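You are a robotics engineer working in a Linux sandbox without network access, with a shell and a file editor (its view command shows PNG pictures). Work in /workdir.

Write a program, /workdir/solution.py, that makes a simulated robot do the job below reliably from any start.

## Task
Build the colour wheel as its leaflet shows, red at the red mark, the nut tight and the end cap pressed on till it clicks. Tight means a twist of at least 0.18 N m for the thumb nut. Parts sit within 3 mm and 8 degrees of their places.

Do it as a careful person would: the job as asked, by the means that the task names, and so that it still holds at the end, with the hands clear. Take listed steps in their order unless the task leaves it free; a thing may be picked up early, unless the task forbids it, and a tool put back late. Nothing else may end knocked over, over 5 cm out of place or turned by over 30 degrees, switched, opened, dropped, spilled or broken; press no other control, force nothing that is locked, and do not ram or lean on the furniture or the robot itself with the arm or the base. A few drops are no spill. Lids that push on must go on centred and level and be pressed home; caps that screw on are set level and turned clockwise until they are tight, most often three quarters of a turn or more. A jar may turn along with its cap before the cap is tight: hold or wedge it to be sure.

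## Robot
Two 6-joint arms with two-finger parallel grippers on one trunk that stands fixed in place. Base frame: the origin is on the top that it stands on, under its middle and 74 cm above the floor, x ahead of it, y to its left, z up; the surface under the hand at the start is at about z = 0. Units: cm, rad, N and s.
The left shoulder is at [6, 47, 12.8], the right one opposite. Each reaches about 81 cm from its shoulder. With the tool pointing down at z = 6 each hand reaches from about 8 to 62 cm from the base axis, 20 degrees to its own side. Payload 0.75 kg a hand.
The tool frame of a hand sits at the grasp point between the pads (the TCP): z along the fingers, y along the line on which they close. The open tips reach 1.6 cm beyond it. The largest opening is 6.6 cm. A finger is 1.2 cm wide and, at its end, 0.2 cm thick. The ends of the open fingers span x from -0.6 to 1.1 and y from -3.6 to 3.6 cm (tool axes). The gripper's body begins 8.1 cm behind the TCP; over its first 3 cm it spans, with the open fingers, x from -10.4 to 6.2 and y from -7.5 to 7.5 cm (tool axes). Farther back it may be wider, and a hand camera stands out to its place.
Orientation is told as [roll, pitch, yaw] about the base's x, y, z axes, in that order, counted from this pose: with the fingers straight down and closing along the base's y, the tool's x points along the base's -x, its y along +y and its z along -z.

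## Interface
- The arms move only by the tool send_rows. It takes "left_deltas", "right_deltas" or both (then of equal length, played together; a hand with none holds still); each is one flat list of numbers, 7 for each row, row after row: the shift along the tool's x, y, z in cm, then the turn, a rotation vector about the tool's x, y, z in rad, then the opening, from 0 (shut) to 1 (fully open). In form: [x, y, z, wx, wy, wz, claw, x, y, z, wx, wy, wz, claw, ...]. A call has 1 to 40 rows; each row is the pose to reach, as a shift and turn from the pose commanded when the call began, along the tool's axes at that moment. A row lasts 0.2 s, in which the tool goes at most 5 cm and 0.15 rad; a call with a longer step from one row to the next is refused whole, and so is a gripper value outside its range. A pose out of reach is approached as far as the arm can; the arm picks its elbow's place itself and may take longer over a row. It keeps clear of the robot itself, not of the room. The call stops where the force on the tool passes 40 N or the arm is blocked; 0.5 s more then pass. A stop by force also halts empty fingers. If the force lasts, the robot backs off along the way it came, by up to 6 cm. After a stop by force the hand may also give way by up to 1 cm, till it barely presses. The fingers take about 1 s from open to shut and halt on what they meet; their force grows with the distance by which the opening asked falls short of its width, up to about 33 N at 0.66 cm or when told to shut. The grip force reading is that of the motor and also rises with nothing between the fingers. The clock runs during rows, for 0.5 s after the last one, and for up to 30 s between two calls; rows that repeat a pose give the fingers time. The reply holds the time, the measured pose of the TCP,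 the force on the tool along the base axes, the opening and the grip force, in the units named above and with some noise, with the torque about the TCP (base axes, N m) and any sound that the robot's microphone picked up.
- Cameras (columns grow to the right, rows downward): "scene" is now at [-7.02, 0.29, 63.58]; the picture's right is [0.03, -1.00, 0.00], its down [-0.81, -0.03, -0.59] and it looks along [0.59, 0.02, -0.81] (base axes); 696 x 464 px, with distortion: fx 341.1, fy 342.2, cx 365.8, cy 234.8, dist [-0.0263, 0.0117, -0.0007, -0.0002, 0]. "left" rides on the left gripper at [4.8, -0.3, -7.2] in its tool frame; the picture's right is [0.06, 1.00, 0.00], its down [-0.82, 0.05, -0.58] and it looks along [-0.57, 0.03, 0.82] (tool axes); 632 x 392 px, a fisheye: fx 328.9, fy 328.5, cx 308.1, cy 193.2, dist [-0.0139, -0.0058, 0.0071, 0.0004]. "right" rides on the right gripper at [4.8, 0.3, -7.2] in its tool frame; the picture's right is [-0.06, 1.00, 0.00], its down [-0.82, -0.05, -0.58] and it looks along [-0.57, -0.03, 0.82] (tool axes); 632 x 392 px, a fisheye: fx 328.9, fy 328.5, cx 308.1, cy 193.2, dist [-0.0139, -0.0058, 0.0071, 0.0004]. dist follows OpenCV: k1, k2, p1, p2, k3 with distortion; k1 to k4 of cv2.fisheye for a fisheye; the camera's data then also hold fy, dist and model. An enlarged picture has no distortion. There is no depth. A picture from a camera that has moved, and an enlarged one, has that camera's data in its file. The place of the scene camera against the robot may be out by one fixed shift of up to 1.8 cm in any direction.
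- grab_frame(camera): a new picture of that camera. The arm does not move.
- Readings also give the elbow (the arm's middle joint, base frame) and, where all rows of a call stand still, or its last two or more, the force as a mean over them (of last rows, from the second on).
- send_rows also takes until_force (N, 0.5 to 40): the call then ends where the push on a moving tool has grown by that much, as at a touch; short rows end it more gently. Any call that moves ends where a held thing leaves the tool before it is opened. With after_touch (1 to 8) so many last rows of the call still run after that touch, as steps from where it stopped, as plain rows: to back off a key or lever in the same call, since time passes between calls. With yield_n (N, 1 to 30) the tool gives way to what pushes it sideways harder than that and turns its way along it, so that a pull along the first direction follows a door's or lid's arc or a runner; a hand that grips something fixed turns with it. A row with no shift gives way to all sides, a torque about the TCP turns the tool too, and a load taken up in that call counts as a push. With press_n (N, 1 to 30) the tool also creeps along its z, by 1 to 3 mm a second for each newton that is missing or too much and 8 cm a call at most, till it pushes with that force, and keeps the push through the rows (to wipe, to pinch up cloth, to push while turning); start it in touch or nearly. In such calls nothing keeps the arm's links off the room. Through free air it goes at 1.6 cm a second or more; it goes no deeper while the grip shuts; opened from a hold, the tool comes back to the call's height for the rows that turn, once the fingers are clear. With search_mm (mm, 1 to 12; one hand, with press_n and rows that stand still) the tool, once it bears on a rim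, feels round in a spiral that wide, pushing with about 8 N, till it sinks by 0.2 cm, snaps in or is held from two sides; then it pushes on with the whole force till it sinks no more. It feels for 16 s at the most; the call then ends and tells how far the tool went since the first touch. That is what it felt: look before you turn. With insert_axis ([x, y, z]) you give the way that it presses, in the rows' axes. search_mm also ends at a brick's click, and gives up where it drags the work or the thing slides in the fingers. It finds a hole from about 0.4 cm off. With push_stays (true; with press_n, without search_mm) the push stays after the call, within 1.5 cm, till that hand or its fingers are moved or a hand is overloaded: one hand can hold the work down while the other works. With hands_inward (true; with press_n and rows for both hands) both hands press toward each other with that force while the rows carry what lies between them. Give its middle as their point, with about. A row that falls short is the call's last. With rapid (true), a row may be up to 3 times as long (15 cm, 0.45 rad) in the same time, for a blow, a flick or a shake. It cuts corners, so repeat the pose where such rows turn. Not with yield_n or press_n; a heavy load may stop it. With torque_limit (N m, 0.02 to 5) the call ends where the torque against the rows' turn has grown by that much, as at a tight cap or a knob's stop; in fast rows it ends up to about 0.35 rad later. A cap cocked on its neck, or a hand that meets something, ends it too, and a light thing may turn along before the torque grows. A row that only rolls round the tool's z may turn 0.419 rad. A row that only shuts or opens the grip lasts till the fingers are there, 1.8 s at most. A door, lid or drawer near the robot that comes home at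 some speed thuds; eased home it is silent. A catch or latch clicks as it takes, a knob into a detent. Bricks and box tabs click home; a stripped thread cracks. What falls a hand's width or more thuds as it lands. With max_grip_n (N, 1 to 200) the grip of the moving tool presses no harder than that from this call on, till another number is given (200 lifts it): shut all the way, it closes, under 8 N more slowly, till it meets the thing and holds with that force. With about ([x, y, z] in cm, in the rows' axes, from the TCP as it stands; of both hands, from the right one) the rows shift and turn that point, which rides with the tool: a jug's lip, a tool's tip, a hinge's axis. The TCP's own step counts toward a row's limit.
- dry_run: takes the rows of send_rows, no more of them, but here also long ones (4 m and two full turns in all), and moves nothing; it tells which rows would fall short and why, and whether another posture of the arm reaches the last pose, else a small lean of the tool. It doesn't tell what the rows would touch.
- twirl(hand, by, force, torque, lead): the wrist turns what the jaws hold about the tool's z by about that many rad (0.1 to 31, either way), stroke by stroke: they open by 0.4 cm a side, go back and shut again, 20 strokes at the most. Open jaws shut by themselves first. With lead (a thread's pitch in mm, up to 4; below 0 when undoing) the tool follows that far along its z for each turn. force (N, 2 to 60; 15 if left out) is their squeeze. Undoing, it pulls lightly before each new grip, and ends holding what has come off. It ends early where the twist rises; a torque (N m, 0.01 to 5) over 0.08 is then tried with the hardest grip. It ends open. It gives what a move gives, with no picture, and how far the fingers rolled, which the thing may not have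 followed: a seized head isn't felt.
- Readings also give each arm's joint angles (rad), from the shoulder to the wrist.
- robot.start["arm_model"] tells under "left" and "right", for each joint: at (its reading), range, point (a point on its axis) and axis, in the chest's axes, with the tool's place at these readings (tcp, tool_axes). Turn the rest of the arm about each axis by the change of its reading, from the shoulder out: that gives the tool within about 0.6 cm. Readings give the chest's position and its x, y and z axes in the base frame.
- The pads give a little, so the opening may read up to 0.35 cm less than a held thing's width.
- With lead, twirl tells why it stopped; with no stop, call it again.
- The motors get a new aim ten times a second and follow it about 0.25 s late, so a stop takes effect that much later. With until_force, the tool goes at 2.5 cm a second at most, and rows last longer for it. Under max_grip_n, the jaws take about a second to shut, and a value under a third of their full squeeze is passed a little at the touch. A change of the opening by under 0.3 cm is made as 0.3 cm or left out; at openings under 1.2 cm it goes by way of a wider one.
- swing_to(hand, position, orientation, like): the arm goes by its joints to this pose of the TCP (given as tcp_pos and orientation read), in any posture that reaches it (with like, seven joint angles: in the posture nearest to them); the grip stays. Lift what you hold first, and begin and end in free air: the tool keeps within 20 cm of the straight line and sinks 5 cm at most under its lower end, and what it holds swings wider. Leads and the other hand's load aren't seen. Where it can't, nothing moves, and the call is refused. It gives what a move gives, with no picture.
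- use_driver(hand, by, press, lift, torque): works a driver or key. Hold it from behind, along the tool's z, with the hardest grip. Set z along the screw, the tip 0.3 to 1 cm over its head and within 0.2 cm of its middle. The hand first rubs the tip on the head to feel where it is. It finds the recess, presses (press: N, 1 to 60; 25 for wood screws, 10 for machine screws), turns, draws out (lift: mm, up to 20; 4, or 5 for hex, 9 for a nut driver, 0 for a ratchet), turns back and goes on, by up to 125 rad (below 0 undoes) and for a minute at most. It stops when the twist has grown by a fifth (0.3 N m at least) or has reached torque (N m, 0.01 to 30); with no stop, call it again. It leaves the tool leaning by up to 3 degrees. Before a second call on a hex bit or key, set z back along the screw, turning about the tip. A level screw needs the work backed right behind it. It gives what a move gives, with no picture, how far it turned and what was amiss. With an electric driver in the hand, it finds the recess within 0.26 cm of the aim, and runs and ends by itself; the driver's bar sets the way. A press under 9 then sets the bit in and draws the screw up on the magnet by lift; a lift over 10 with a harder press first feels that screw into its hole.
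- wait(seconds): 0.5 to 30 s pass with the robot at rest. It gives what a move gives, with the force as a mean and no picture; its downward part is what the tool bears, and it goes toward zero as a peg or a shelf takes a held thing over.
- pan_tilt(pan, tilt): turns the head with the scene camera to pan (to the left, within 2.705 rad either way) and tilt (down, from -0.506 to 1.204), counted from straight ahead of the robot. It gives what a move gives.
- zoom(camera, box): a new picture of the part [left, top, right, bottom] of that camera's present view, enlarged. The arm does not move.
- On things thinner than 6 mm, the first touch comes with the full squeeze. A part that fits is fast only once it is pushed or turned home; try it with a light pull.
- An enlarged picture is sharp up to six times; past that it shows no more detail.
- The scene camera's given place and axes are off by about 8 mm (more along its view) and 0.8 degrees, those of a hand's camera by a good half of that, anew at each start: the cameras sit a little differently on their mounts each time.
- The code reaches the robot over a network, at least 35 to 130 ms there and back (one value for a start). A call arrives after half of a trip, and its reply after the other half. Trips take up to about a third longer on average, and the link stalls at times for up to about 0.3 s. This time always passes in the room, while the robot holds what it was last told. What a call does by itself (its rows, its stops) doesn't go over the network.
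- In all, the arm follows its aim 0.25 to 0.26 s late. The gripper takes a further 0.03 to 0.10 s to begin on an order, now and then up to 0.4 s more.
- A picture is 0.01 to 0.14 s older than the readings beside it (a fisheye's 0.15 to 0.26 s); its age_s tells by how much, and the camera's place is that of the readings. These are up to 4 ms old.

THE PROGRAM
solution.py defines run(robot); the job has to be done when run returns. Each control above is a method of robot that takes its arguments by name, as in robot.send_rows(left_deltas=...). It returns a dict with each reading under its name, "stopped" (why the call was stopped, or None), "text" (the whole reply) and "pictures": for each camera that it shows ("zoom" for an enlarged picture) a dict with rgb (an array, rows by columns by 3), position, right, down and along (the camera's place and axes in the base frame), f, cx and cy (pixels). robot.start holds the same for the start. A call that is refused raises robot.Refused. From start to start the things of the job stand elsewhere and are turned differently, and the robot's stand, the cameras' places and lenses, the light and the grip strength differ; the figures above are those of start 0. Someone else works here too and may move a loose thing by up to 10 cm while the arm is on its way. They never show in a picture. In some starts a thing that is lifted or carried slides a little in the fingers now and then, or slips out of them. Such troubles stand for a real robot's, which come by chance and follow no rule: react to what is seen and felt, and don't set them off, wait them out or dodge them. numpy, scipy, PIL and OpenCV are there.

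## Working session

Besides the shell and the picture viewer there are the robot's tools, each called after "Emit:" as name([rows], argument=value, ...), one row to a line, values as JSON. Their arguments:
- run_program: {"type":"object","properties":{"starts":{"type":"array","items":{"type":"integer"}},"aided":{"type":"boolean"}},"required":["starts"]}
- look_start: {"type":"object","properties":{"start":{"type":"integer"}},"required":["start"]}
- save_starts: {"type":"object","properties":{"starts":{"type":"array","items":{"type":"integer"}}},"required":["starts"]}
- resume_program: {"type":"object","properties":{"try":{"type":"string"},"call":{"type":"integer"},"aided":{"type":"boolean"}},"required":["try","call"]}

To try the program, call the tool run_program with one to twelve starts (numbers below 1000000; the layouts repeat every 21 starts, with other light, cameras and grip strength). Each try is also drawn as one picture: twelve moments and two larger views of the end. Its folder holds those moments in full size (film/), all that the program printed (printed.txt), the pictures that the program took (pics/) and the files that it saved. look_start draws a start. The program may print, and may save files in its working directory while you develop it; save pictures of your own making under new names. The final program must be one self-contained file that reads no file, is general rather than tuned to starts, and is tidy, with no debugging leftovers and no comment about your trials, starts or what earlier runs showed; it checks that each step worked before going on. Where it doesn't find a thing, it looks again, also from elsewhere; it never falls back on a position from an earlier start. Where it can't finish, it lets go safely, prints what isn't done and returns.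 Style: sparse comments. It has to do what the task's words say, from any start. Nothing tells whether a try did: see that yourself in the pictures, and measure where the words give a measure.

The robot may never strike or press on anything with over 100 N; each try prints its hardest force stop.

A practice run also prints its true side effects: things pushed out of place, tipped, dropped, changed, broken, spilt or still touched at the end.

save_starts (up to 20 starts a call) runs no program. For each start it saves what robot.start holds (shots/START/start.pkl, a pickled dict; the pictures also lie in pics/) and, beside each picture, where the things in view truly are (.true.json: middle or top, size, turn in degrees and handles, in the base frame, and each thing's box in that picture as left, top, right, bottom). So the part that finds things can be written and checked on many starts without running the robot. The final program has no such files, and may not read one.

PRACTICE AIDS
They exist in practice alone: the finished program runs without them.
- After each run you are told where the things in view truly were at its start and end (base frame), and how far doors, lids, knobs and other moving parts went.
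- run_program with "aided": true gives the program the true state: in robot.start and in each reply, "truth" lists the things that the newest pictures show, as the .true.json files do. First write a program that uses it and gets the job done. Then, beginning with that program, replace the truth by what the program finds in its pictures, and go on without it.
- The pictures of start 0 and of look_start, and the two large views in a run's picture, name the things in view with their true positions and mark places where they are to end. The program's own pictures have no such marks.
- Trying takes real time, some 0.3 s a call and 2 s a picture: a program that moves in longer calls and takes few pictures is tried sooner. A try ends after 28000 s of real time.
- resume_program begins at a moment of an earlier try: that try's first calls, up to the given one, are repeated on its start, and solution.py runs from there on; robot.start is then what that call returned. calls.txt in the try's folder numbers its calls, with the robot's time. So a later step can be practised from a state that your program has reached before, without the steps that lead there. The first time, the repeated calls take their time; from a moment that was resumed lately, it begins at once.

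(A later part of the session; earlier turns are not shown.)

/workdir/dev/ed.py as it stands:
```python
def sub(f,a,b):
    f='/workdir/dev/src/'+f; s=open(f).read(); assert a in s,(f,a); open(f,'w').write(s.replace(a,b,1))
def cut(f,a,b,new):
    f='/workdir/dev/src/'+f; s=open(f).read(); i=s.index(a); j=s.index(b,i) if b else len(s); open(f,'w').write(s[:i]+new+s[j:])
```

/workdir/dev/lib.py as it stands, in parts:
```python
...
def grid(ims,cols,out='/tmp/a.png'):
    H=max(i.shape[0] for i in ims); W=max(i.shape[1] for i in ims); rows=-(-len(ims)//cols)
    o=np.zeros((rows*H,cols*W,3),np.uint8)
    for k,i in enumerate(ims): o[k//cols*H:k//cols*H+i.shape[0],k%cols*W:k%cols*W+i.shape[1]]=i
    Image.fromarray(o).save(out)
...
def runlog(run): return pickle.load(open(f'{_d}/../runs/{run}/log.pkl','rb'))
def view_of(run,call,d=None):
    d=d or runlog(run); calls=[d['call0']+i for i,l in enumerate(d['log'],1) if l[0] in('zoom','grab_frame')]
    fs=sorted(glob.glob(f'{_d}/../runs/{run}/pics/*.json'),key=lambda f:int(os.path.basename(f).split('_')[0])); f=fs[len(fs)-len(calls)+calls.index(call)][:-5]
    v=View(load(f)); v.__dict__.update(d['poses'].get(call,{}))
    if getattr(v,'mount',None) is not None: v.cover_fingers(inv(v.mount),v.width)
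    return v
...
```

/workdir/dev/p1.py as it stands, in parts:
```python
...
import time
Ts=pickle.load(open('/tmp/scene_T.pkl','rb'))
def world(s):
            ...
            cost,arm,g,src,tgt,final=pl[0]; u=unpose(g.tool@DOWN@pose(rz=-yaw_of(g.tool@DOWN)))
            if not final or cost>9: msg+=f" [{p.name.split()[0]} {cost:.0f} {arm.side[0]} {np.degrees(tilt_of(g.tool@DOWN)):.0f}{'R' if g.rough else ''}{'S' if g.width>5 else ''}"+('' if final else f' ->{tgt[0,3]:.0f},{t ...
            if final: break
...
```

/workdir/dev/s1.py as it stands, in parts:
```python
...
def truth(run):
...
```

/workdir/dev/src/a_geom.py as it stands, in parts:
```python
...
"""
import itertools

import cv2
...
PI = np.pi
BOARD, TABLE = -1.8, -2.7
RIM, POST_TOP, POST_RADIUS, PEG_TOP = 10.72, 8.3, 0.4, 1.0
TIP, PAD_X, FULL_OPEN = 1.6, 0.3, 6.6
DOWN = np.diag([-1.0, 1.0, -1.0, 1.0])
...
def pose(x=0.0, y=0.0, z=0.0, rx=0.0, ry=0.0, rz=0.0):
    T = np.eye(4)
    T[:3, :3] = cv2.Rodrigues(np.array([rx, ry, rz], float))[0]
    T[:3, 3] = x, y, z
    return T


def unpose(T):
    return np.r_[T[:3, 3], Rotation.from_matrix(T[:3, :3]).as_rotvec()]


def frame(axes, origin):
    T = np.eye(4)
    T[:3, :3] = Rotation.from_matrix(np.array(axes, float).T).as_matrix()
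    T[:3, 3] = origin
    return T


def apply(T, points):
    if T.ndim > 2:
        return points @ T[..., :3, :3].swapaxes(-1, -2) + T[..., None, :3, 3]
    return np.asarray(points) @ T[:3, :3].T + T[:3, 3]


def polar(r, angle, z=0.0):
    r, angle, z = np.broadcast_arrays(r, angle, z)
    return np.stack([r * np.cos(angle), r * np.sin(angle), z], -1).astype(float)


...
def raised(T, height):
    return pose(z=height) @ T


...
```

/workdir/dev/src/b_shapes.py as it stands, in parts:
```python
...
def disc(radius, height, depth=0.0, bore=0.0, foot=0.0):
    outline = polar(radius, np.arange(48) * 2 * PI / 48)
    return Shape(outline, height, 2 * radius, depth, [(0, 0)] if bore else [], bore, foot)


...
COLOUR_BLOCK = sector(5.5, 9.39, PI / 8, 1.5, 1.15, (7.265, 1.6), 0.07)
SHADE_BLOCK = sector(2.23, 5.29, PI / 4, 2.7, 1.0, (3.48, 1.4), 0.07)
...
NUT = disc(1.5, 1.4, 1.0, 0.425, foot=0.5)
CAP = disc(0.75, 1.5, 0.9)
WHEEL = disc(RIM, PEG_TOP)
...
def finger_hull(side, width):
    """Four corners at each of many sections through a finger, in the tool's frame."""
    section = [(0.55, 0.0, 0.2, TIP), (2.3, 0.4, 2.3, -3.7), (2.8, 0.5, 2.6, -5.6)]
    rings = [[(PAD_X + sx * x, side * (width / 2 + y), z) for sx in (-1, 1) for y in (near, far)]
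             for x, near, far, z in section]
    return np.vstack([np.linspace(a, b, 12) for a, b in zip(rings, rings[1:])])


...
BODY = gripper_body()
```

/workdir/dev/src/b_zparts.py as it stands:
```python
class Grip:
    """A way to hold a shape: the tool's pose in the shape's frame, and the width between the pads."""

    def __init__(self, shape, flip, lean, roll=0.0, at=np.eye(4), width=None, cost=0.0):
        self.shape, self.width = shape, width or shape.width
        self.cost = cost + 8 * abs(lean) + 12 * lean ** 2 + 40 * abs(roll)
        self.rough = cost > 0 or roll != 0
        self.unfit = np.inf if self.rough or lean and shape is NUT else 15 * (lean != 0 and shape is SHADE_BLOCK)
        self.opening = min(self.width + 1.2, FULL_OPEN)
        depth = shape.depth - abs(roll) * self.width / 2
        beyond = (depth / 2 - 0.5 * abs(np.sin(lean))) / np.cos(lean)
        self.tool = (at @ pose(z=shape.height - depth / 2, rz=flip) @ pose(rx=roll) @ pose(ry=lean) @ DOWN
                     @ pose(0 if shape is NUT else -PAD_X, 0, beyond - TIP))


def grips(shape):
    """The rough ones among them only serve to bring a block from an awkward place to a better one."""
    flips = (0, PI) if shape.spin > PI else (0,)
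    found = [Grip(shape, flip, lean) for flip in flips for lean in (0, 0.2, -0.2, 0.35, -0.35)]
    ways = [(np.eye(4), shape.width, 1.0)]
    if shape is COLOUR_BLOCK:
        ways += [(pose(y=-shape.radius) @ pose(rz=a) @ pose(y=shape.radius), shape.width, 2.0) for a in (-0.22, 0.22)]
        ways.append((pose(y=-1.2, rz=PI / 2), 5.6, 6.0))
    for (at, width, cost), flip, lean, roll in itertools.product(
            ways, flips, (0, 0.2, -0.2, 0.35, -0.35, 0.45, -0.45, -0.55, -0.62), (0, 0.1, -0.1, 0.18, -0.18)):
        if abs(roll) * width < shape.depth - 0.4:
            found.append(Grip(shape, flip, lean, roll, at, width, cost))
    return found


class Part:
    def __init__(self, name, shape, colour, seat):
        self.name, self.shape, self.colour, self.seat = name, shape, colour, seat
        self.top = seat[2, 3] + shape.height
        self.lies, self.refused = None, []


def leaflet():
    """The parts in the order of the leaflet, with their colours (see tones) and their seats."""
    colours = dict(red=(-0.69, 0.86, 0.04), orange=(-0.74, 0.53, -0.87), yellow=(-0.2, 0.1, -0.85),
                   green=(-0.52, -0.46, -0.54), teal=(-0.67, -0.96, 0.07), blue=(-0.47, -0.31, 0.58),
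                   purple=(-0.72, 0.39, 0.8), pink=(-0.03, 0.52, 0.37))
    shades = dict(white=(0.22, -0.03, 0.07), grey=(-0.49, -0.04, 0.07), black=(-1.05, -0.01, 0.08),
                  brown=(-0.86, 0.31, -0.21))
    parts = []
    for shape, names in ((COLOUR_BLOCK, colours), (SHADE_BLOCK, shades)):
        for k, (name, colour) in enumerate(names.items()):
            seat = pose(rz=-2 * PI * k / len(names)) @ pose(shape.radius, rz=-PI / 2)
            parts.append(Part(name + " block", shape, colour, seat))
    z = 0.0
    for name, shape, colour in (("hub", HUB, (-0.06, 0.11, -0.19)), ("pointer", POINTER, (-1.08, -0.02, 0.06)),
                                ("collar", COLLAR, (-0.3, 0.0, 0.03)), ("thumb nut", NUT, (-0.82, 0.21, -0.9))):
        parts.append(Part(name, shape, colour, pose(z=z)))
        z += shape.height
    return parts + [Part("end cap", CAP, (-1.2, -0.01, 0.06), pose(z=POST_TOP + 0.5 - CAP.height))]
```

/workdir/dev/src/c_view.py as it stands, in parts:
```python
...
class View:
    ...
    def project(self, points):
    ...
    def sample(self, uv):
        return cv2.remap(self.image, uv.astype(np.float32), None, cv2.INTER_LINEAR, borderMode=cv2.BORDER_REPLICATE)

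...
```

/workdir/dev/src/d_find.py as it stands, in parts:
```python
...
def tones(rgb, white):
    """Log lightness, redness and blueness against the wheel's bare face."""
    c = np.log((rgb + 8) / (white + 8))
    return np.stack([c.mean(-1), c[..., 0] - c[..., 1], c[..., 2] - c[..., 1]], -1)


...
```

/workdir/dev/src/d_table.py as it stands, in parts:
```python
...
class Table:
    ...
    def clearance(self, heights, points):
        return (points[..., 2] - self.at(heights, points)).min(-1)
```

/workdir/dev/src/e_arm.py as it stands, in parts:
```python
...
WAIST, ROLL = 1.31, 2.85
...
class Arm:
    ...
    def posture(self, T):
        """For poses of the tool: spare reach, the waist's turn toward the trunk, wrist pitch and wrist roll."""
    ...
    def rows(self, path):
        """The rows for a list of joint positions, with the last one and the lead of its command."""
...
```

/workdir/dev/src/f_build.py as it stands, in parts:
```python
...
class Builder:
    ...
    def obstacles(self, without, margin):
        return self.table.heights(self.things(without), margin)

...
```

```bash
cd /workdir/dev; export OMP_NUM_THREADS=1 OPENBLAS_NUM_THREADS=1; cat > /tmp/t.py <<'E'
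import sys; sys.path.insert(0,'/workdir/dev')
from s1 import *
ims=[]
for run in ['018_start1','018_start2','018_start3','018_start4','019_start1','019_start2','019_start6','019_start7']:
    d=runlog(run); st=d['states']['ready']; tr=truth(run)
    calls=[i for i,l in enumerate(d['log'][:st['call']],1) if l[0]=='zoom'][-6:]
    for name in ['hub']+['teal block']*(run=='019_start7'):
      best=None
      for c in calls:
        v=view_of(run,c,d); u=v.project(apply(inv(v.pose),tr[name])); m=min(*u,*(v.size-u))
        if best is None or m>best[0]: best=(m,v,u.astype(int))
      m,v,u=best; im=np.pad(v.image,((80,80),(80,80),(0,0)))[u[1]:u[1]+160,u[0]:u[0]+160]
      ims.append(cv2.resize(im.astype(np.uint8),None,fx=2,fy=2,interpolation=cv2.INTER_CUBIC))
      top=np.r_[tr[name][:2],BOARD+3.8]
      print(run,tones(np.median(v.sample(v.project(apply(inv(v.pose),top+polar(1.1,np.arange(12.))))[None])[0],0),v.white), tones(np.median(v.sample(v.project(apply(inv(v.pose),top+polar(2.6,np.arange(12.))))[None])[0],0),v.white))
grid(ims,5)
E
python /tmp/t.py
```

```text
018_start1 [-0.215  0.141 -0.203] [-0.429  0.145 -0.253]
018_start2 [-0.085  0.123 -0.196] [-0.304  0.122 -0.214]
018_start3 [-0.021  0.134 -0.202] [-0.302  0.101 -0.25 ]
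018_start4 [-0.095  0.124 -0.211] [-0.455  0.092 -0.122]
019_start1 [-0.216  0.138 -0.207] [-0.428  0.148 -0.249]
019_start2 [-0.084  0.114 -0.2  ] [-0.319  0.123 -0.217]
019_start6 [-0.08   0.125 -0.197] [-0.327  0.12  -0.231]
019_start7 [-0.084  0.139 -0.2  ] [-0.253  0.12  -0.116]
019_start7 [-0.711 -0.968  0.082] [-0.444  0.062 -0.159]
```

View /tmp/a.png

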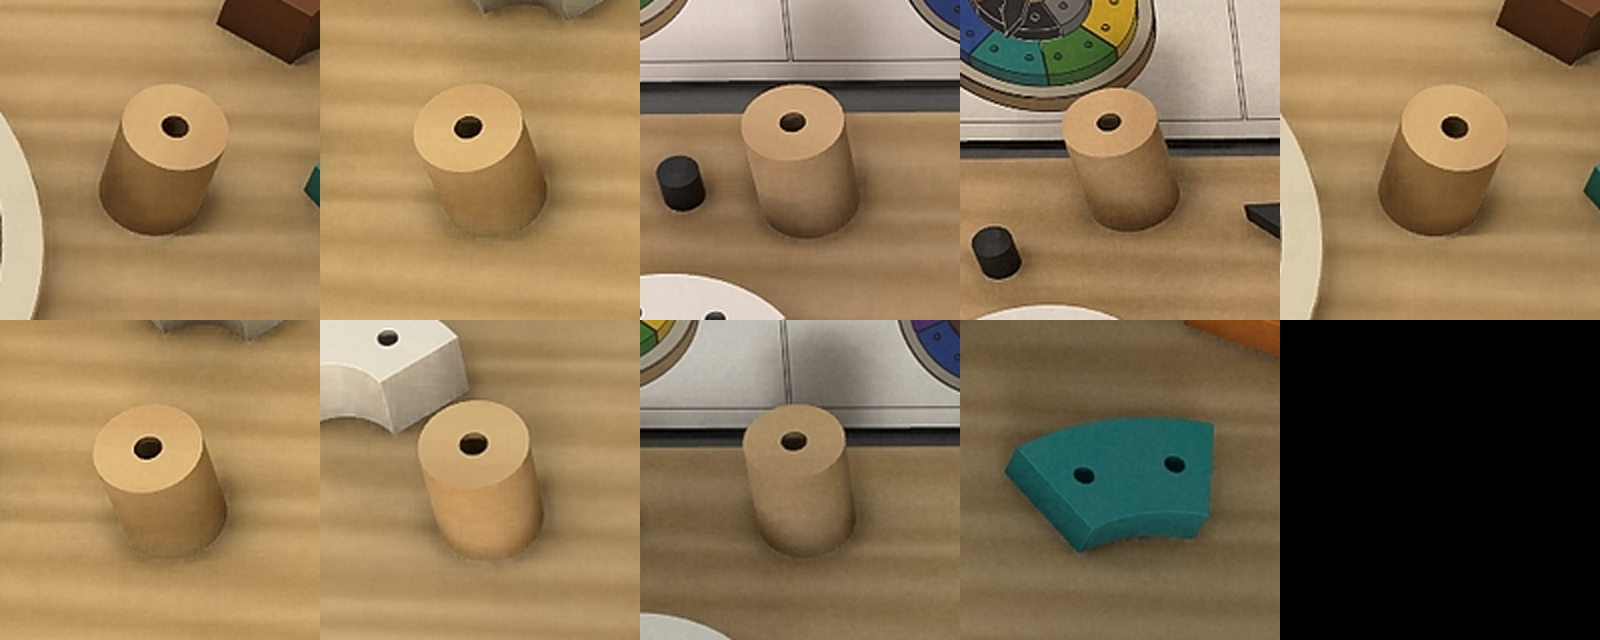

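```bash
cd /workdir/runs; grep -h TEXT 01[6-9]*/notes.txt | cut -d' ' -f3- | sed 's/[-0-9.]\+/N/g' | sort | uniq -c | sort -rn | head; grep -h -B6 -A3 "heard" 017_start0/notes.txt | cut -c1-160 | tail -24; grep -h "plan thumb\|plan end" 01[67]*/notes.txt | cut -c1-100
```

```text
     16 the left tool went since the first touch: [N, N, N]
     14 the right tool went since the first touch: [N, N, N]
      1 heard: snap
#295 aimed [-0.15 -0.14  8.7  -0.21  0.31  0.31]
#296 in [-0.07 -0.22  7.78 -0.6  -0.   -0.12] [8.1, -12.8, 2.9]
#296 searched [-0.07 -0.22  7.78 -0.6  -0.   -0.12] [8.1, -12.8, 2.9]
#297 pressed [-0.04 -0.23  7.46 -0.59 -0.24 -0.54] [-0.5, 2.3, 7.7] 1.4
#298 pressed [-0.02 -0.18  7.43 -0.47 -0.35 -0.54] [-2.0, 4.7, 13.6] 1.4
#299 pressed [ 0.17 -0.04  6.3   0.73 -0.92 -0.48] [-2.4, 3.4, 11.8] 1.4
#300 TEXT heard: snap
#300 pressed [ 0.14 -0.09  6.06  0.73 -1.1  -0.59] [1.1, -1.8, 22.0] 1.39
#301 pressed [ 0.14 -0.09  5.89  0.9  -1.21 -0.55] [4.0, -6.6, 33.6] 1.39
#305 wheel [ 0.03 -1.87 -0.1   0.04  0.19  0.06] 0.92 221
#150 plan thumb nut 3.09 right [0. 0. 2. 0. 0. 0.] [ 17.49 -20.49  -1.79  -0.04  -0.04  90.15] [-0. 
#150 plan thumb nut 3.09 right [0. 0. 2. 0. 0. 0.] [ 17.49 -20.49  -1.79  -0.04  -0.04  90.15] [-0. 
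#275 plan end cap 3.84 left [0.3 0.  2.3 0.  0.  0. ] [ 17.5   23.02  -1.8   -0.06   0.12 -89.91] [ 
```

```bash
cd /workdir/runs; sed -n '67,92p;117,146p' 019_start1/notes.txt | grep -v "miss\|way" | cut -c1-170
```

```text
#112 CHECKPOINT 1
#115 plan yellow block 16.83 left [0.3  0.   1.95 0.   0.   0.  ] [-13.57  21.76  -2.18   0.27  -8.91   0.72] [-8.  13.  -1.8  0.   0.  22.5] False
#118 hover yellow block 0.73 [-13.59  21.74  -2.06   1.04  -8.     1.01]
#120 close [-13.56  21.72  -2.08   0.5   -8.52   0.9 ] 0.99 0.61
#123 at grip [ 0.07  0.07  0.05 -0.28  0.14  0.04]
#124 width 3.91 32.5
#128 hold [-0.06  0.06  0.   -0.   -0.26 -0.33] 0.89 109
#130 set down [ 0.05 -0.07  0.03 -0.2  -0.07 -0.23]
#135 plan yellow block 5.73 right [ -0.3    0.     1.95   0.     0.   180.  ] [-7.93 12.96 -1.8  -0.18 -0.11 22.27] [   0.     -7.45    0.     -0.     -0.   -180.  ] True
#139 hover yellow block 0.81 [-7.94 13.03 -1.72  0.33 -0.22 22.25]
#141 close [-7.96 12.97 -1.81  0.48 -0.24 22.26] 0.95 0.68
#146 at grip [-0.19  0.06  0.18 -0.14 -0.42 -0.09]
#147 width 3.91 32.2
#152 hold [-0.14  0.02  0.12 -0.17  0.36  0.21] 0.95 109
#152 TROUBLE the yellow block slid in the fingers
#156 hold [-0.04  0.04  0.06 -0.05 -0.27  0.04] 0.96 110
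#187 CHECKPOINT 2
#190 plan green block 16.44 left [0.3  0.   1.95 0.   0.   0.  ] [ 13.37  41.01  -2.11   0.89  -0.22 -16.08] [-2.  31.  -1.8  0.   0.  67.5] False
#193 hover green block 0.88 [ 13.2   40.91  -1.86   0.2   -0.11 -15.82]
#195 close [ 13.19  40.9   -1.87   0.38   0.3  -15.9 ] 0.92 0.88
#198 at grip [ 0.01  0.    0.09 -0.12 -0.03  0.25]
#199 width 3.91 32.9
#203 hold [-0.02  0.1   0.01 -0.29  0.1  -0.4 ] 0.8 98
#205 set down [ 0.07  0.    0.01 -0.25 -0.16 -0.2 ]
#208 plan green block 7.41 left [ -0.07   0.     2.08  17.97  -0.   179.1 ] [-1.97 31.07 -1.8  -0.12 -0.29 67.3 ] [ -5.26  -5.26   0.     0.     0.   135.  ] True
#212 hover green block 0.89 [-1.97 30.96 -1.77  0.27 -0.44 67.54]
#214 close [-2.   31.   -1.84  0.41 -0.07 67.54] 0.93 0.81
#217 at grip [-0.04 -0.01 -0.02  0.26 -0.17  0.04]
#218 width 3.91 32.6
#222 hold [-0.09  0.08 -0.24  0.14  7.78 -0.86] 0.85 105
#222 wheel [ 0.04  0.05 -0.03  0.15 -0.01  0.08] 0.84 118
#222 TROUBLE the left hand can't reach its goal
#226 hold [-0.01  0.05 -0.09  0.18  0.43  0.24] 0.9 112
#228 set down [ 0.01 -0.1  -0.09 -0.26  0.01  0.04]
#233 plan green block 6.29 right [  0.07   0.     2.08   0.   -11.46   0.  ] [-7.9  12.97 -1.8  -0.23 -0.15 67.54] [ -5.26  -5.26   0.    -0.     0.   135.  ] True
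#236 hover green block 0.88 [-7.91 12.94 -1.71 -0.3   0.64 67.2 ]
```

```bash
cd /workdir/dev; export OMP_NUM_THREADS=1 OPENBLAS_NUM_THREADS=1; cp -r src src_019; cat > /tmp/e.py <<'E'
from ed import *
sub('a_geom.py','import itertools\n','import functools\nimport itertools\nimport time\n')
sub('b_shapes.py','CAP = disc(0.75, 1.5, 0.9)','CAP = disc(0.745, 1.15, 0.8)')
sub('a_geom.py','RIM, POST_TOP, POST_RADIUS, PEG_TOP = 10.72, 8.3, 0.4, 1.0','RIM, POST_TOP, POST_RADIUS, PEG_TOP, CAP_TOP = 10.72, 8.3, 0.4, 1.0, 1.5')
sub('b_zparts.py','pose(z=POST_TOP + 0.5 - CAP.height)','pose(z=POST_TOP + 0.5 - CAP_TOP)')
cut('b_zparts.py','class Grip','class Part','''class Grip:
    """A way to hold a shape: the tool's pose in the shape's frame.

    A skew grip comes at the shape askew and squares it up as it shuts.
    """

    def __init__(self, shape, flip, lean, roll=0.0, along=0.0, skew=0.0):
        self.shape = shape
        self.cost = 8 * abs(lean) + 12 * lean ** 2 + 40 * abs(roll) + 8 * abs(along) + 12 * abs(skew)
        self.rough = any((roll, along, skew, abs(lean) > 0.4))
        self.unfit = np.inf if self.rough else 15 * (lean != 0 and shape is SHADE_BLOCK)
        self.opening = min(shape.width + 1.2 + 4 * abs(skew), FULL_OPEN)
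        depth = shape.depth - abs(roll) * shape.width / 2
        beyond = (depth / 2 - 0.5 * abs(np.sin(lean))) / np.cos(lean)
        at = pose(y=-shape.radius) @ pose(rz=along) @ pose(y=shape.radius) if along else np.eye(4)
        tool = (pose(z=shape.height - depth / 2, rz=flip) @ pose(rx=roll) @ pose(ry=lean) @ DOWN
                @ pose(-PAD_X, 0, beyond - TIP))
        self.tool, self.squared = at @ pose(rz=skew) @ tool, at @ tool

    def unlike(self, other):
        return norm(self.tool[:3, :3] - other.tool[:3, :3])


@functools.cache
def grips(shape):
    """The rough ones among them only serve to bring a part from an awkward place to a better one."""
    flips, turns = (0, PI) if shape.spin > PI else (0,), [(0, 0)]
    if shape.spin > PI:
        along = 0.2 if shape is COLOUR_BLOCK else 0.3
        turns += [(side * along, side * skew) for side in (-1, 1) for skew in (0, 0.2, 0.4)]
    return [Grip(shape, flip, lean, roll, *turn) for turn, flip, lean, roll in itertools.product(
        turns, flips, (0, 0.2, -0.2, 0.35, -0.35, 0.45, -0.45, -0.55, -0.62), (0, 0.1, -0.1, 0.18, -0.18))
        if abs(roll) * shape.width < shape.depth - 0.4]


''')
E
python /tmp/e.py; sed -i "s/{'S' if g.width>5 else ''}/{'S%.0f'%np.degrees(abs(yaw_of(g.tool@inv(g.squared)))) if g.opening>g.shape.width+1.3 else ''}/; s#/tmp/scene_T.pkl#/workdir/dev/scene_T.pkl#" p1.py; sed -i 's/^        self.lies, self.refused = None, \[\]/        self.lies, self.refused = None, []/' src/b_zparts.py
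(python p1.py 2 6 7 10 > /tmp/p1a.txt &  python p1.py 15 17 1 14 > /tmp/p1b.txt; wait); cat /tmp/p1a.txt /tmp/p1b.txt | cut -c1-330
```

```text
Traceback (most recent call last):
  File "/tmp/e.py", line 1, in <module>
    from ed import *
ModuleNotFoundError: No module named 'ed'
Traceback (most recent call last):
  File "/workdir/dev/p1.py", line 28, in <module>
    if not final or cost>9: msg+=f" [{p.name.split()[0]} {cost:.0f} {arm.side[0]} {np.degrees(tilt_of(g.tool@DOWN)):.0f}{'R' if g.rough else ''}{'S%.0f'%np.degrees(abs(yaw_of(g.tool@inv(g.squared)))) if g.opening>g.shape.width+1.3 else ''}"+('' if final else f' ->{tgt[0,3]:.0f},{tgt[1,3]:.0f}')+']'
                                                                                                                                                                                          ^^^^^^^^^
AttributeError: 'Grip' object has no attribute 'squared'
Traceback (most recent call last):
  File "/workdir/dev/p1.py", line 28, in <module>
    if not final or cost>9: msg+=f" [{p.name.split()[0]} {cost:.0f} {arm.side[0]} {np.degrees(tilt_of(g.tool@DOWN)):.0f}{'R' if g.rough else ''}{'S%.0f'%np.degrees(abs(yaw_of(g.tool@inv(g.squared)))) if g.opening>g.shape.width+1.3 else ''}"+('' if final else f' ->{tgt[0,3]:.0f},{tgt[1,3]:.0f}')+']'
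                                                                                                                                                                                          ^^^^^^^^^
AttributeError: 'Grip' object has no attribute 'squared'
```

```bash
cd /workdir/dev; export OMP_NUM_THREADS=1 OPENBLAS_NUM_THREADS=1 PYTHONPATH=/workdir/dev; python /tmp/e.py;
(python p1.py 2 6 7 10 > /tmp/p1a.txt &  python p1.py 15 17 1 14 > /tmp/p1b.txt; wait); cat /tmp/p1a.txt /tmp/p1b.txt | cut -c1-330
```

```text
Traceback (most recent call last):
Traceback (most recent call last):
  File "/workdir/dev/p1.py", line 1, in <module>
    from lib import *
  File "/workdir/dev/lib.py", line 5, in <module>
    exec(compile(''.join(open(f).read() for f in sorted(glob.glob(_d+'/src/*.py'))),'sol','exec'))
    ~~~~^^^^^^^^^^^^^^^^^^^^^^^^^^^^^^^^^^^^^^^^^^^^^^^^^^^^^^^^^^^^^^^^^^^^^^^^^^^^^^^^^^^^^^^^^^
  File "sol", line 9, in <module>
    def draw(v,items,s=2,mask=True):
    ^^^^^^^^^^
ModuleNotFoundError: No module named 'cv2'
  File "/workdir/dev/p1.py", line 1, in <module>
    from lib import *
  File "/workdir/dev/lib.py", line 5, in <module>
    exec(compile(''.join(open(f).read() for f in sorted(glob.glob(_d+'/src/*.py'))),'sol','exec'))
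    ~~~~^^^^^^^^^^^^^^^^^^^^^^^^^^^^^^^^^^^^^^^^^^^^^^^^^^^^^^^^^^^^^^^^^^^^^^^^^^^^^^^^^^^^^^^^^^
  File "sol", line 9, in <module>
    def draw(v,items,s=2,mask=True):
    ^^^^^^^^^^
ModuleNotFoundError: No module named 'cv2'
```

```bash
cd /workdir/dev; export OMP_NUM_THREADS=1 OPENBLAS_NUM_THREADS=1; echo $PYTHONPATH; grep -c squared src/b_zparts.py
(python p1.py 2 6 7 10 > /tmp/p1a.txt &  python p1.py 15 17 1 14 > /tmp/p1b.txt; wait); cat /tmp/p1a.txt /tmp/p1b.txt | cut -c1-330
```

```text
1
2 8 [ 20.5  53.5 -47.   37.5]  [yellow 24 l 26R ->-8,13]
   !!blue block [-29.4    33.6    -2.7     0.      0.     -1.571] [purple 10 r 20] [white 16 l 0 ->-8,13] [pointer 16 r 6R ->-2,-26]
6 7 [ 20.5  53.5 -47.   35. ]  [yellow 20 l 6R ->-8,13] [blue 18 r 20 ->-8,-26] [purple 28 r 15R ->-4,-26] [white 16 l 0 ->-8,13]
7 9 [ 20.5  53.5 -46.5  37.5]  [red 25 r 20RS23 ->-8,-26] [yellow 15 l 0 ->-8,13] [purple 29 r 32RS23 ->-8,-26] [white 16 l 0 ->-8,13]
10 7 [ 20.5  53.5 -47.   37.5]  [red 9 r 11] [yellow 15 l 0 ->-8,13] [blue 26 l 15R ->-4,31] [white 16 l 0 ->-8,13]
15 11 [ 20.5  53.5 -47.   37.5]  [yellow 15 l 0 ->-8,13] [blue 20 l 20R ->-6,31] [purple 28 r 10RS11 ->-4,-26] [white 16 l 0 ->-8,13]
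17 6 [ 20.5  53.5 -47.   37.5]  [red 21 r 10R ->-6,-26] [yellow 15 l 0 ->-8,13] [white 16 l 0 ->-8,13] [pointer 29 l 26R ->-4,31]
1 12 [ 20.5  53.5 -47.   37. ]  [red 20 r 10R ->-6,-26] [yellow 16 l 0 ->-8,13] [green 15 l 0 ->-8,13] [blue 19 l 20R ->-2,31] [white 16 l 0 ->-8,13]
14 9 [ 20.5  53.5 -47.   37.5]  [red 21 r 21R ->-8,-26] [yellow 15 l 0 ->-8,13] [blue 20 l 6R ->-8,31] [white 16 l 0 ->-8,13]
```

```bash
cd /workdir/dev; export OMP_NUM_THREADS=1 OPENBLAS_NUM_THREADS=1; cat > t.py <<'E'
from p1 import *
for s,k,ai in ((2,5,1),(7,6,0),(15,6,0)):
  b=world(s); p=b.parts[k]; arm=b.arms[ai]; H=b.obstacles(p,.25),b.obstacles(p,1.0); rows=[]
  print(s,unpose(inv(arm.base)@p.lies))
  for (al,sk),flip,lean,roll in itertools.product([(0,0)]+[(q*a,q*s_) for q in(-1,1) for a,s_ in ((.2,0),(.2,.2),(.2,.4),(.25,.55))],(0,PI),(0,.2,-.2,.35,-.35,.45,-.45,-.55,-.62,.55,-.7),(0,.1,-.1,.18,-.18,.25,-.25)):
    g=Grip(p.shape,flip,lean,roll,al,sk); T=p.lies@g.tool; sp,wa,pi,ro=arm.posture(T); pi4=arm.posture(raised(T,4))[2]
    room=b.table.clearance(H[1],apply(T,BODY)); m=np.array([(WAIST-wa)*10,(2.199-.08-max(pi,pi4))*10,(3.054-.08-abs(ro))*3,room-.3])
    rows.append((m.min(),al,sk,flip,lean,roll,*m))
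  rows.sort(reverse=True); print(np.array(rows[:7]))
E
python t.py
```

```text
2 [ 2.8   28.9    0.     0.     0.    -1.571]
[[ 1.011  0.25   0.55   0.     0.55  -0.25   1.011  8.216  8.746  1.538]
 [ 0.51   0.25   0.55   0.     0.55  -0.18   0.51   8.201  8.448  1.954]
 [ 0.229  0.2    0.4    0.     0.55  -0.25   0.229  7.826  8.898  1.538]
 [ 0.199 -0.2   -0.4    0.    -0.35  -0.25   0.199 11.363  5.093  1.467]
 [ 0.171  0.25   0.55   0.     0.45  -0.18   0.171  8.835  8.301  3.292]
 [ 0.135  0.25   0.55   3.142 -0.7    0.1    0.341  7.11   0.135  1.715]
 [ 0.103  0.25   0.55   3.142 -0.62   0.1    0.103  7.604  0.233  2.521]]
7 [  7.9   -12.9     0.     -0.     -0.     -2.094]
[[ 1.472  0.25   0.55   3.142 -0.7    0.25   1.472 14.625  3.667  1.6  ]
 [ 1.218  0.25   0.55   3.142 -0.62   0.25   1.218 14.417  4.309  2.386]
 [ 1.147 -0.25  -0.55   0.    -0.7   -0.1    1.331  7.596  1.147  1.715]
 [ 1.104  0.25   0.55   3.142 -0.7    0.18   1.104 15.392  3.487  1.657]
 [ 1.057 -0.25  -0.55   0.    -0.7    0.     1.057  7.105  1.481  1.776]
 [ 1.054 -0.25  -0.55   3.142  0.55   0.18   1.126  9.199  7.345  1.054]
 [ 1.042 -0.25  -0.55   0.    -0.62  -0.1    1.042  8.214  1.273  2.521]]
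15 [ 20.632 -39.5     0.887   0.09   -0.305  -0.571]
[[ 7.289  0.25   0.55   0.     0.45   0.18   9.038  9.576  8.802  7.289]
 [ 7.102  0.2    0.4    0.     0.45   0.1    9.307  9.791  8.256  7.102]
 [ 7.098  0.25   0.55   0.     0.45   0.1    8.213  9.609  8.33   7.098]
 [ 7.007  0.2    0.4    0.     0.45   0.18  10.151  9.754  8.742  7.007]
 [ 6.895  0.25   0.55   0.     0.45   0.25   9.779  9.483  8.624  6.895]
 [ 6.383  0.2    0.4    0.     0.45   0.     8.33   9.721  7.681  6.383]
 [ 6.358 -0.2    0.     0.     0.45  -0.25  11.45   9.163  6.358  6.374]]
```

```bash
cd /workdir/dev; export OMP_NUM_THREADS=1 OPENBLAS_NUM_THREADS=1; cat > e.py <<'E'
from ed import *
cut('b_zparts.py','class Grip','class Part','''class Grip:
    """A way to hold a shape: the tool's pose in the shape's frame.

    A skew grip comes at the shape askew and squares it up as it shuts.
    """

    def __init__(self, shape, flip, lean, roll=0.0, along=0.0, skew=0.0):
        self.shape = shape
        self.cost = 8 * abs(lean) + 12 * lean ** 2 + 40 * abs(roll) + 8 * abs(along) + 12 * abs(skew)
        self.rough = any((roll, along, skew, abs(lean) > 0.4))
        self.unfit = np.inf if self.rough else 15 * (lean != 0 and shape is SHADE_BLOCK)
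        depth = shape.depth - abs(roll) * shape.width / 2
        beyond = (depth / 2 - 0.5 * abs(np.sin(lean))) / np.cos(lean)
        at = pose(y=-shape.radius) @ pose(rz=along) @ pose(y=shape.radius) if along else np.eye(4)
        tool = (pose(z=shape.height - depth / 2, rz=flip) @ pose(rx=roll) @ pose(ry=lean) @ DOWN
                @ pose(-PAD_X, 0, beyond - TIP))
        self.tool = self.squared = at @ tool
        self.span = shape.width
        if skew:
            self.tool = at @ pose(rz=skew) @ tool
            x, y, z = apply(inv(self.tool), np.vstack([shape.outline + (0, 0, shape.height - d) for d in (0, 0.5, 1)])).T
            y = y[abs(x - PAD_X) < 0.7 + 0.33 * (TIP - z)]
            self.tool, self.span = self.tool @ pose(y=(y.min() + y.max()) / 2), np.ptp(y)
        self.opening = min(self.span + 1.2, FULL_OPEN)


@functools.cache
def grips(shape):
    """The rough ones among them only serve to bring a part from an awkward place to a better one."""
    flips, turns = (0,), [(0, 0)]
    if shape.spin > PI:
        flips = (0, PI)
        turns += [(side * 0.22, side * skew) for side in (-1, 1) for skew in (0, 0.2, 0.4, 0.6, 0.75)]
    found = [Grip(shape, flip, lean, roll, *turn) for turn, flip, lean, roll in itertools.product(
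        turns, flips, (0, 0.2, -0.2, 0.35, -0.35, 0.45, -0.45, 0.55, -0.55, -0.65), (0, 0.1, -0.1, 0.18, -0.18))
        if abs(roll) * shape.width < shape.depth - 0.4]
    return [grip for grip in found if grip.span < FULL_OPEN - 0.6]


''')
E
python e.py; cat > t.py <<'E'
from lib import *
for sk in (0,.2,.4,.6,.75,.9):
    print(sk,[[round(Grip(COLOUR_BLOCK,0,l,0,al,sk).span,1) for l in (0,.55,-.65)] for al in (0.1,.22,.3)])
ims=[]
for al,sk,lean in ((.22,.4,0),(.22,.6,.55),(.22,.75,.55),(.22,.75,-.65)):
    g=Grip(COLOUR_BLOCK,0,lean,0,al,sk); im=np.full((400,400,3),255,np.uint8); px=lambda P:np.rint(P[:,:2]*[35,-35]+200).astype(np.int32)
    cv2.polylines(im,[px(COLOUR_BLOCK.outline)],True,(200,0,0))
    for side in (-1,1):
        h=finger_hull(side,g.opening); P=np.linspace(h[0],h[4],40).reshape(-1,3); P=apply(g.tool,P); P=P[P[:,2]<1.5]
        cv2.polylines(im,[cv2.convexHull(px(P))],True,(0,0,200))
    ims.append(im)
grid(ims,4)
E
python t.py; (python p1.py 2 6 7 10 > /tmp/p1a.txt &  python p1.py 15 17 1 14 > /tmp/p1b.txt; wait); cat /tmp/p1a.txt /tmp/p1b.txt | cut -c1-330
```

```text
0 [[3.9, 3.9, 3.9], [3.9, 3.9, 3.9], [3.9, 3.9, 3.9]]
0.2 [[np.float64(4.4), np.float64(4.9), np.float64(4.5)], [np.float64(4.4), np.float64(4.9), np.float64(4.4)], [np.float64(4.4), np.float64(5.0), np.float64(4.3)]]
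0.4 [[np.float64(5.3), np.float64(5.7), np.float64(5.3)], [np.float64(5.2), np.float64(6.2), np.float64(5.2)], [np.float64(5.0), np.float64(6.1), np.float64(5.0)]]
0.6 [[np.float64(6.3), np.float64(6.2), np.float64(6.3)], [np.float64(6.5), np.float64(6.5), np.float64(6.5)], [np.float64(6.6), np.float64(6.6), np.float64(6.1)]]
0.75 [[np.float64(6.6), np.float64(6.6), np.float64(6.6)], [np.float64(6.6), np.float64(6.6), np.float64(6.6)], [np.float64(6.6), np.float64(6.6), np.float64(6.6)]]
0.9 [[np.float64(6.6), np.float64(6.6), np.float64(6.6)], [np.float64(6.6), np.float64(6.6), np.float64(6.6)], [np.float64(6.5), np.float64(6.5), np.float64(6.4)]]
2 8 [ 20.5  53.5 -47.   37.5]  [yellow 24 l 26R ->-8,13]
   !!blue block [-29.4    33.6    -2.7     0.      0.     -1.571] [purple 10 r 20] [white 16 l 0 ->-8,13] [pointer 16 r 6R ->-2,-26]
6 8 [ 20.5  53.5 -47.   35. ]  [yellow 20 l 6R ->-8,13] [blue 18 r 20 ->-8,-26] [purple 28 r 15R ->-4,-26] [white 16 l 0 ->-8,13]
7 10 [ 20.5  53.5 -46.5  37.5]  [red 25 r 20RS23 ->-8,-26] [yellow 15 l 0 ->-8,13] [purple 31 r 26RS23 ->-4,-26] [white 16 l 0 ->-8,13]
10 7 [ 20.5  53.5 -47.   37.5]  [red 9 r 11] [yellow 15 l 0 ->-8,13] [blue 26 l 15R ->-4,31] [white 16 l 0 ->-8,13]
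15 10 [ 20.5  53.5 -47.   37.5]  [yellow 15 l 0 ->-8,13] [blue 20 l 20R ->-6,31] [purple 28 r 10RS11 ->-4,-26] [white 16 l 0 ->-8,13]
17 6 [ 20.5  53.5 -47.   37.5]  [red 21 r 10R ->-6,-26] [yellow 15 l 0 ->-8,13] [white 16 l 0 ->-8,13] [pointer 29 l 26R ->-4,31]
1 12 [ 20.5  53.5 -47.   37. ]  [red 20 r 10R ->-6,-26] [yellow 16 l 0 ->-8,13] [green 15 l 0 ->-8,13] [blue 19 l 20R ->-2,31] [white 16 l 0 ->-8,13]
14 7 [ 20.5  53.5 -47.   37.5]  [red 21 r 21R ->-8,-26] [yellow 15 l 0 ->-8,13] [blue 20 l 6R ->-8,31] [white 16 l 0 ->-8,13]
```

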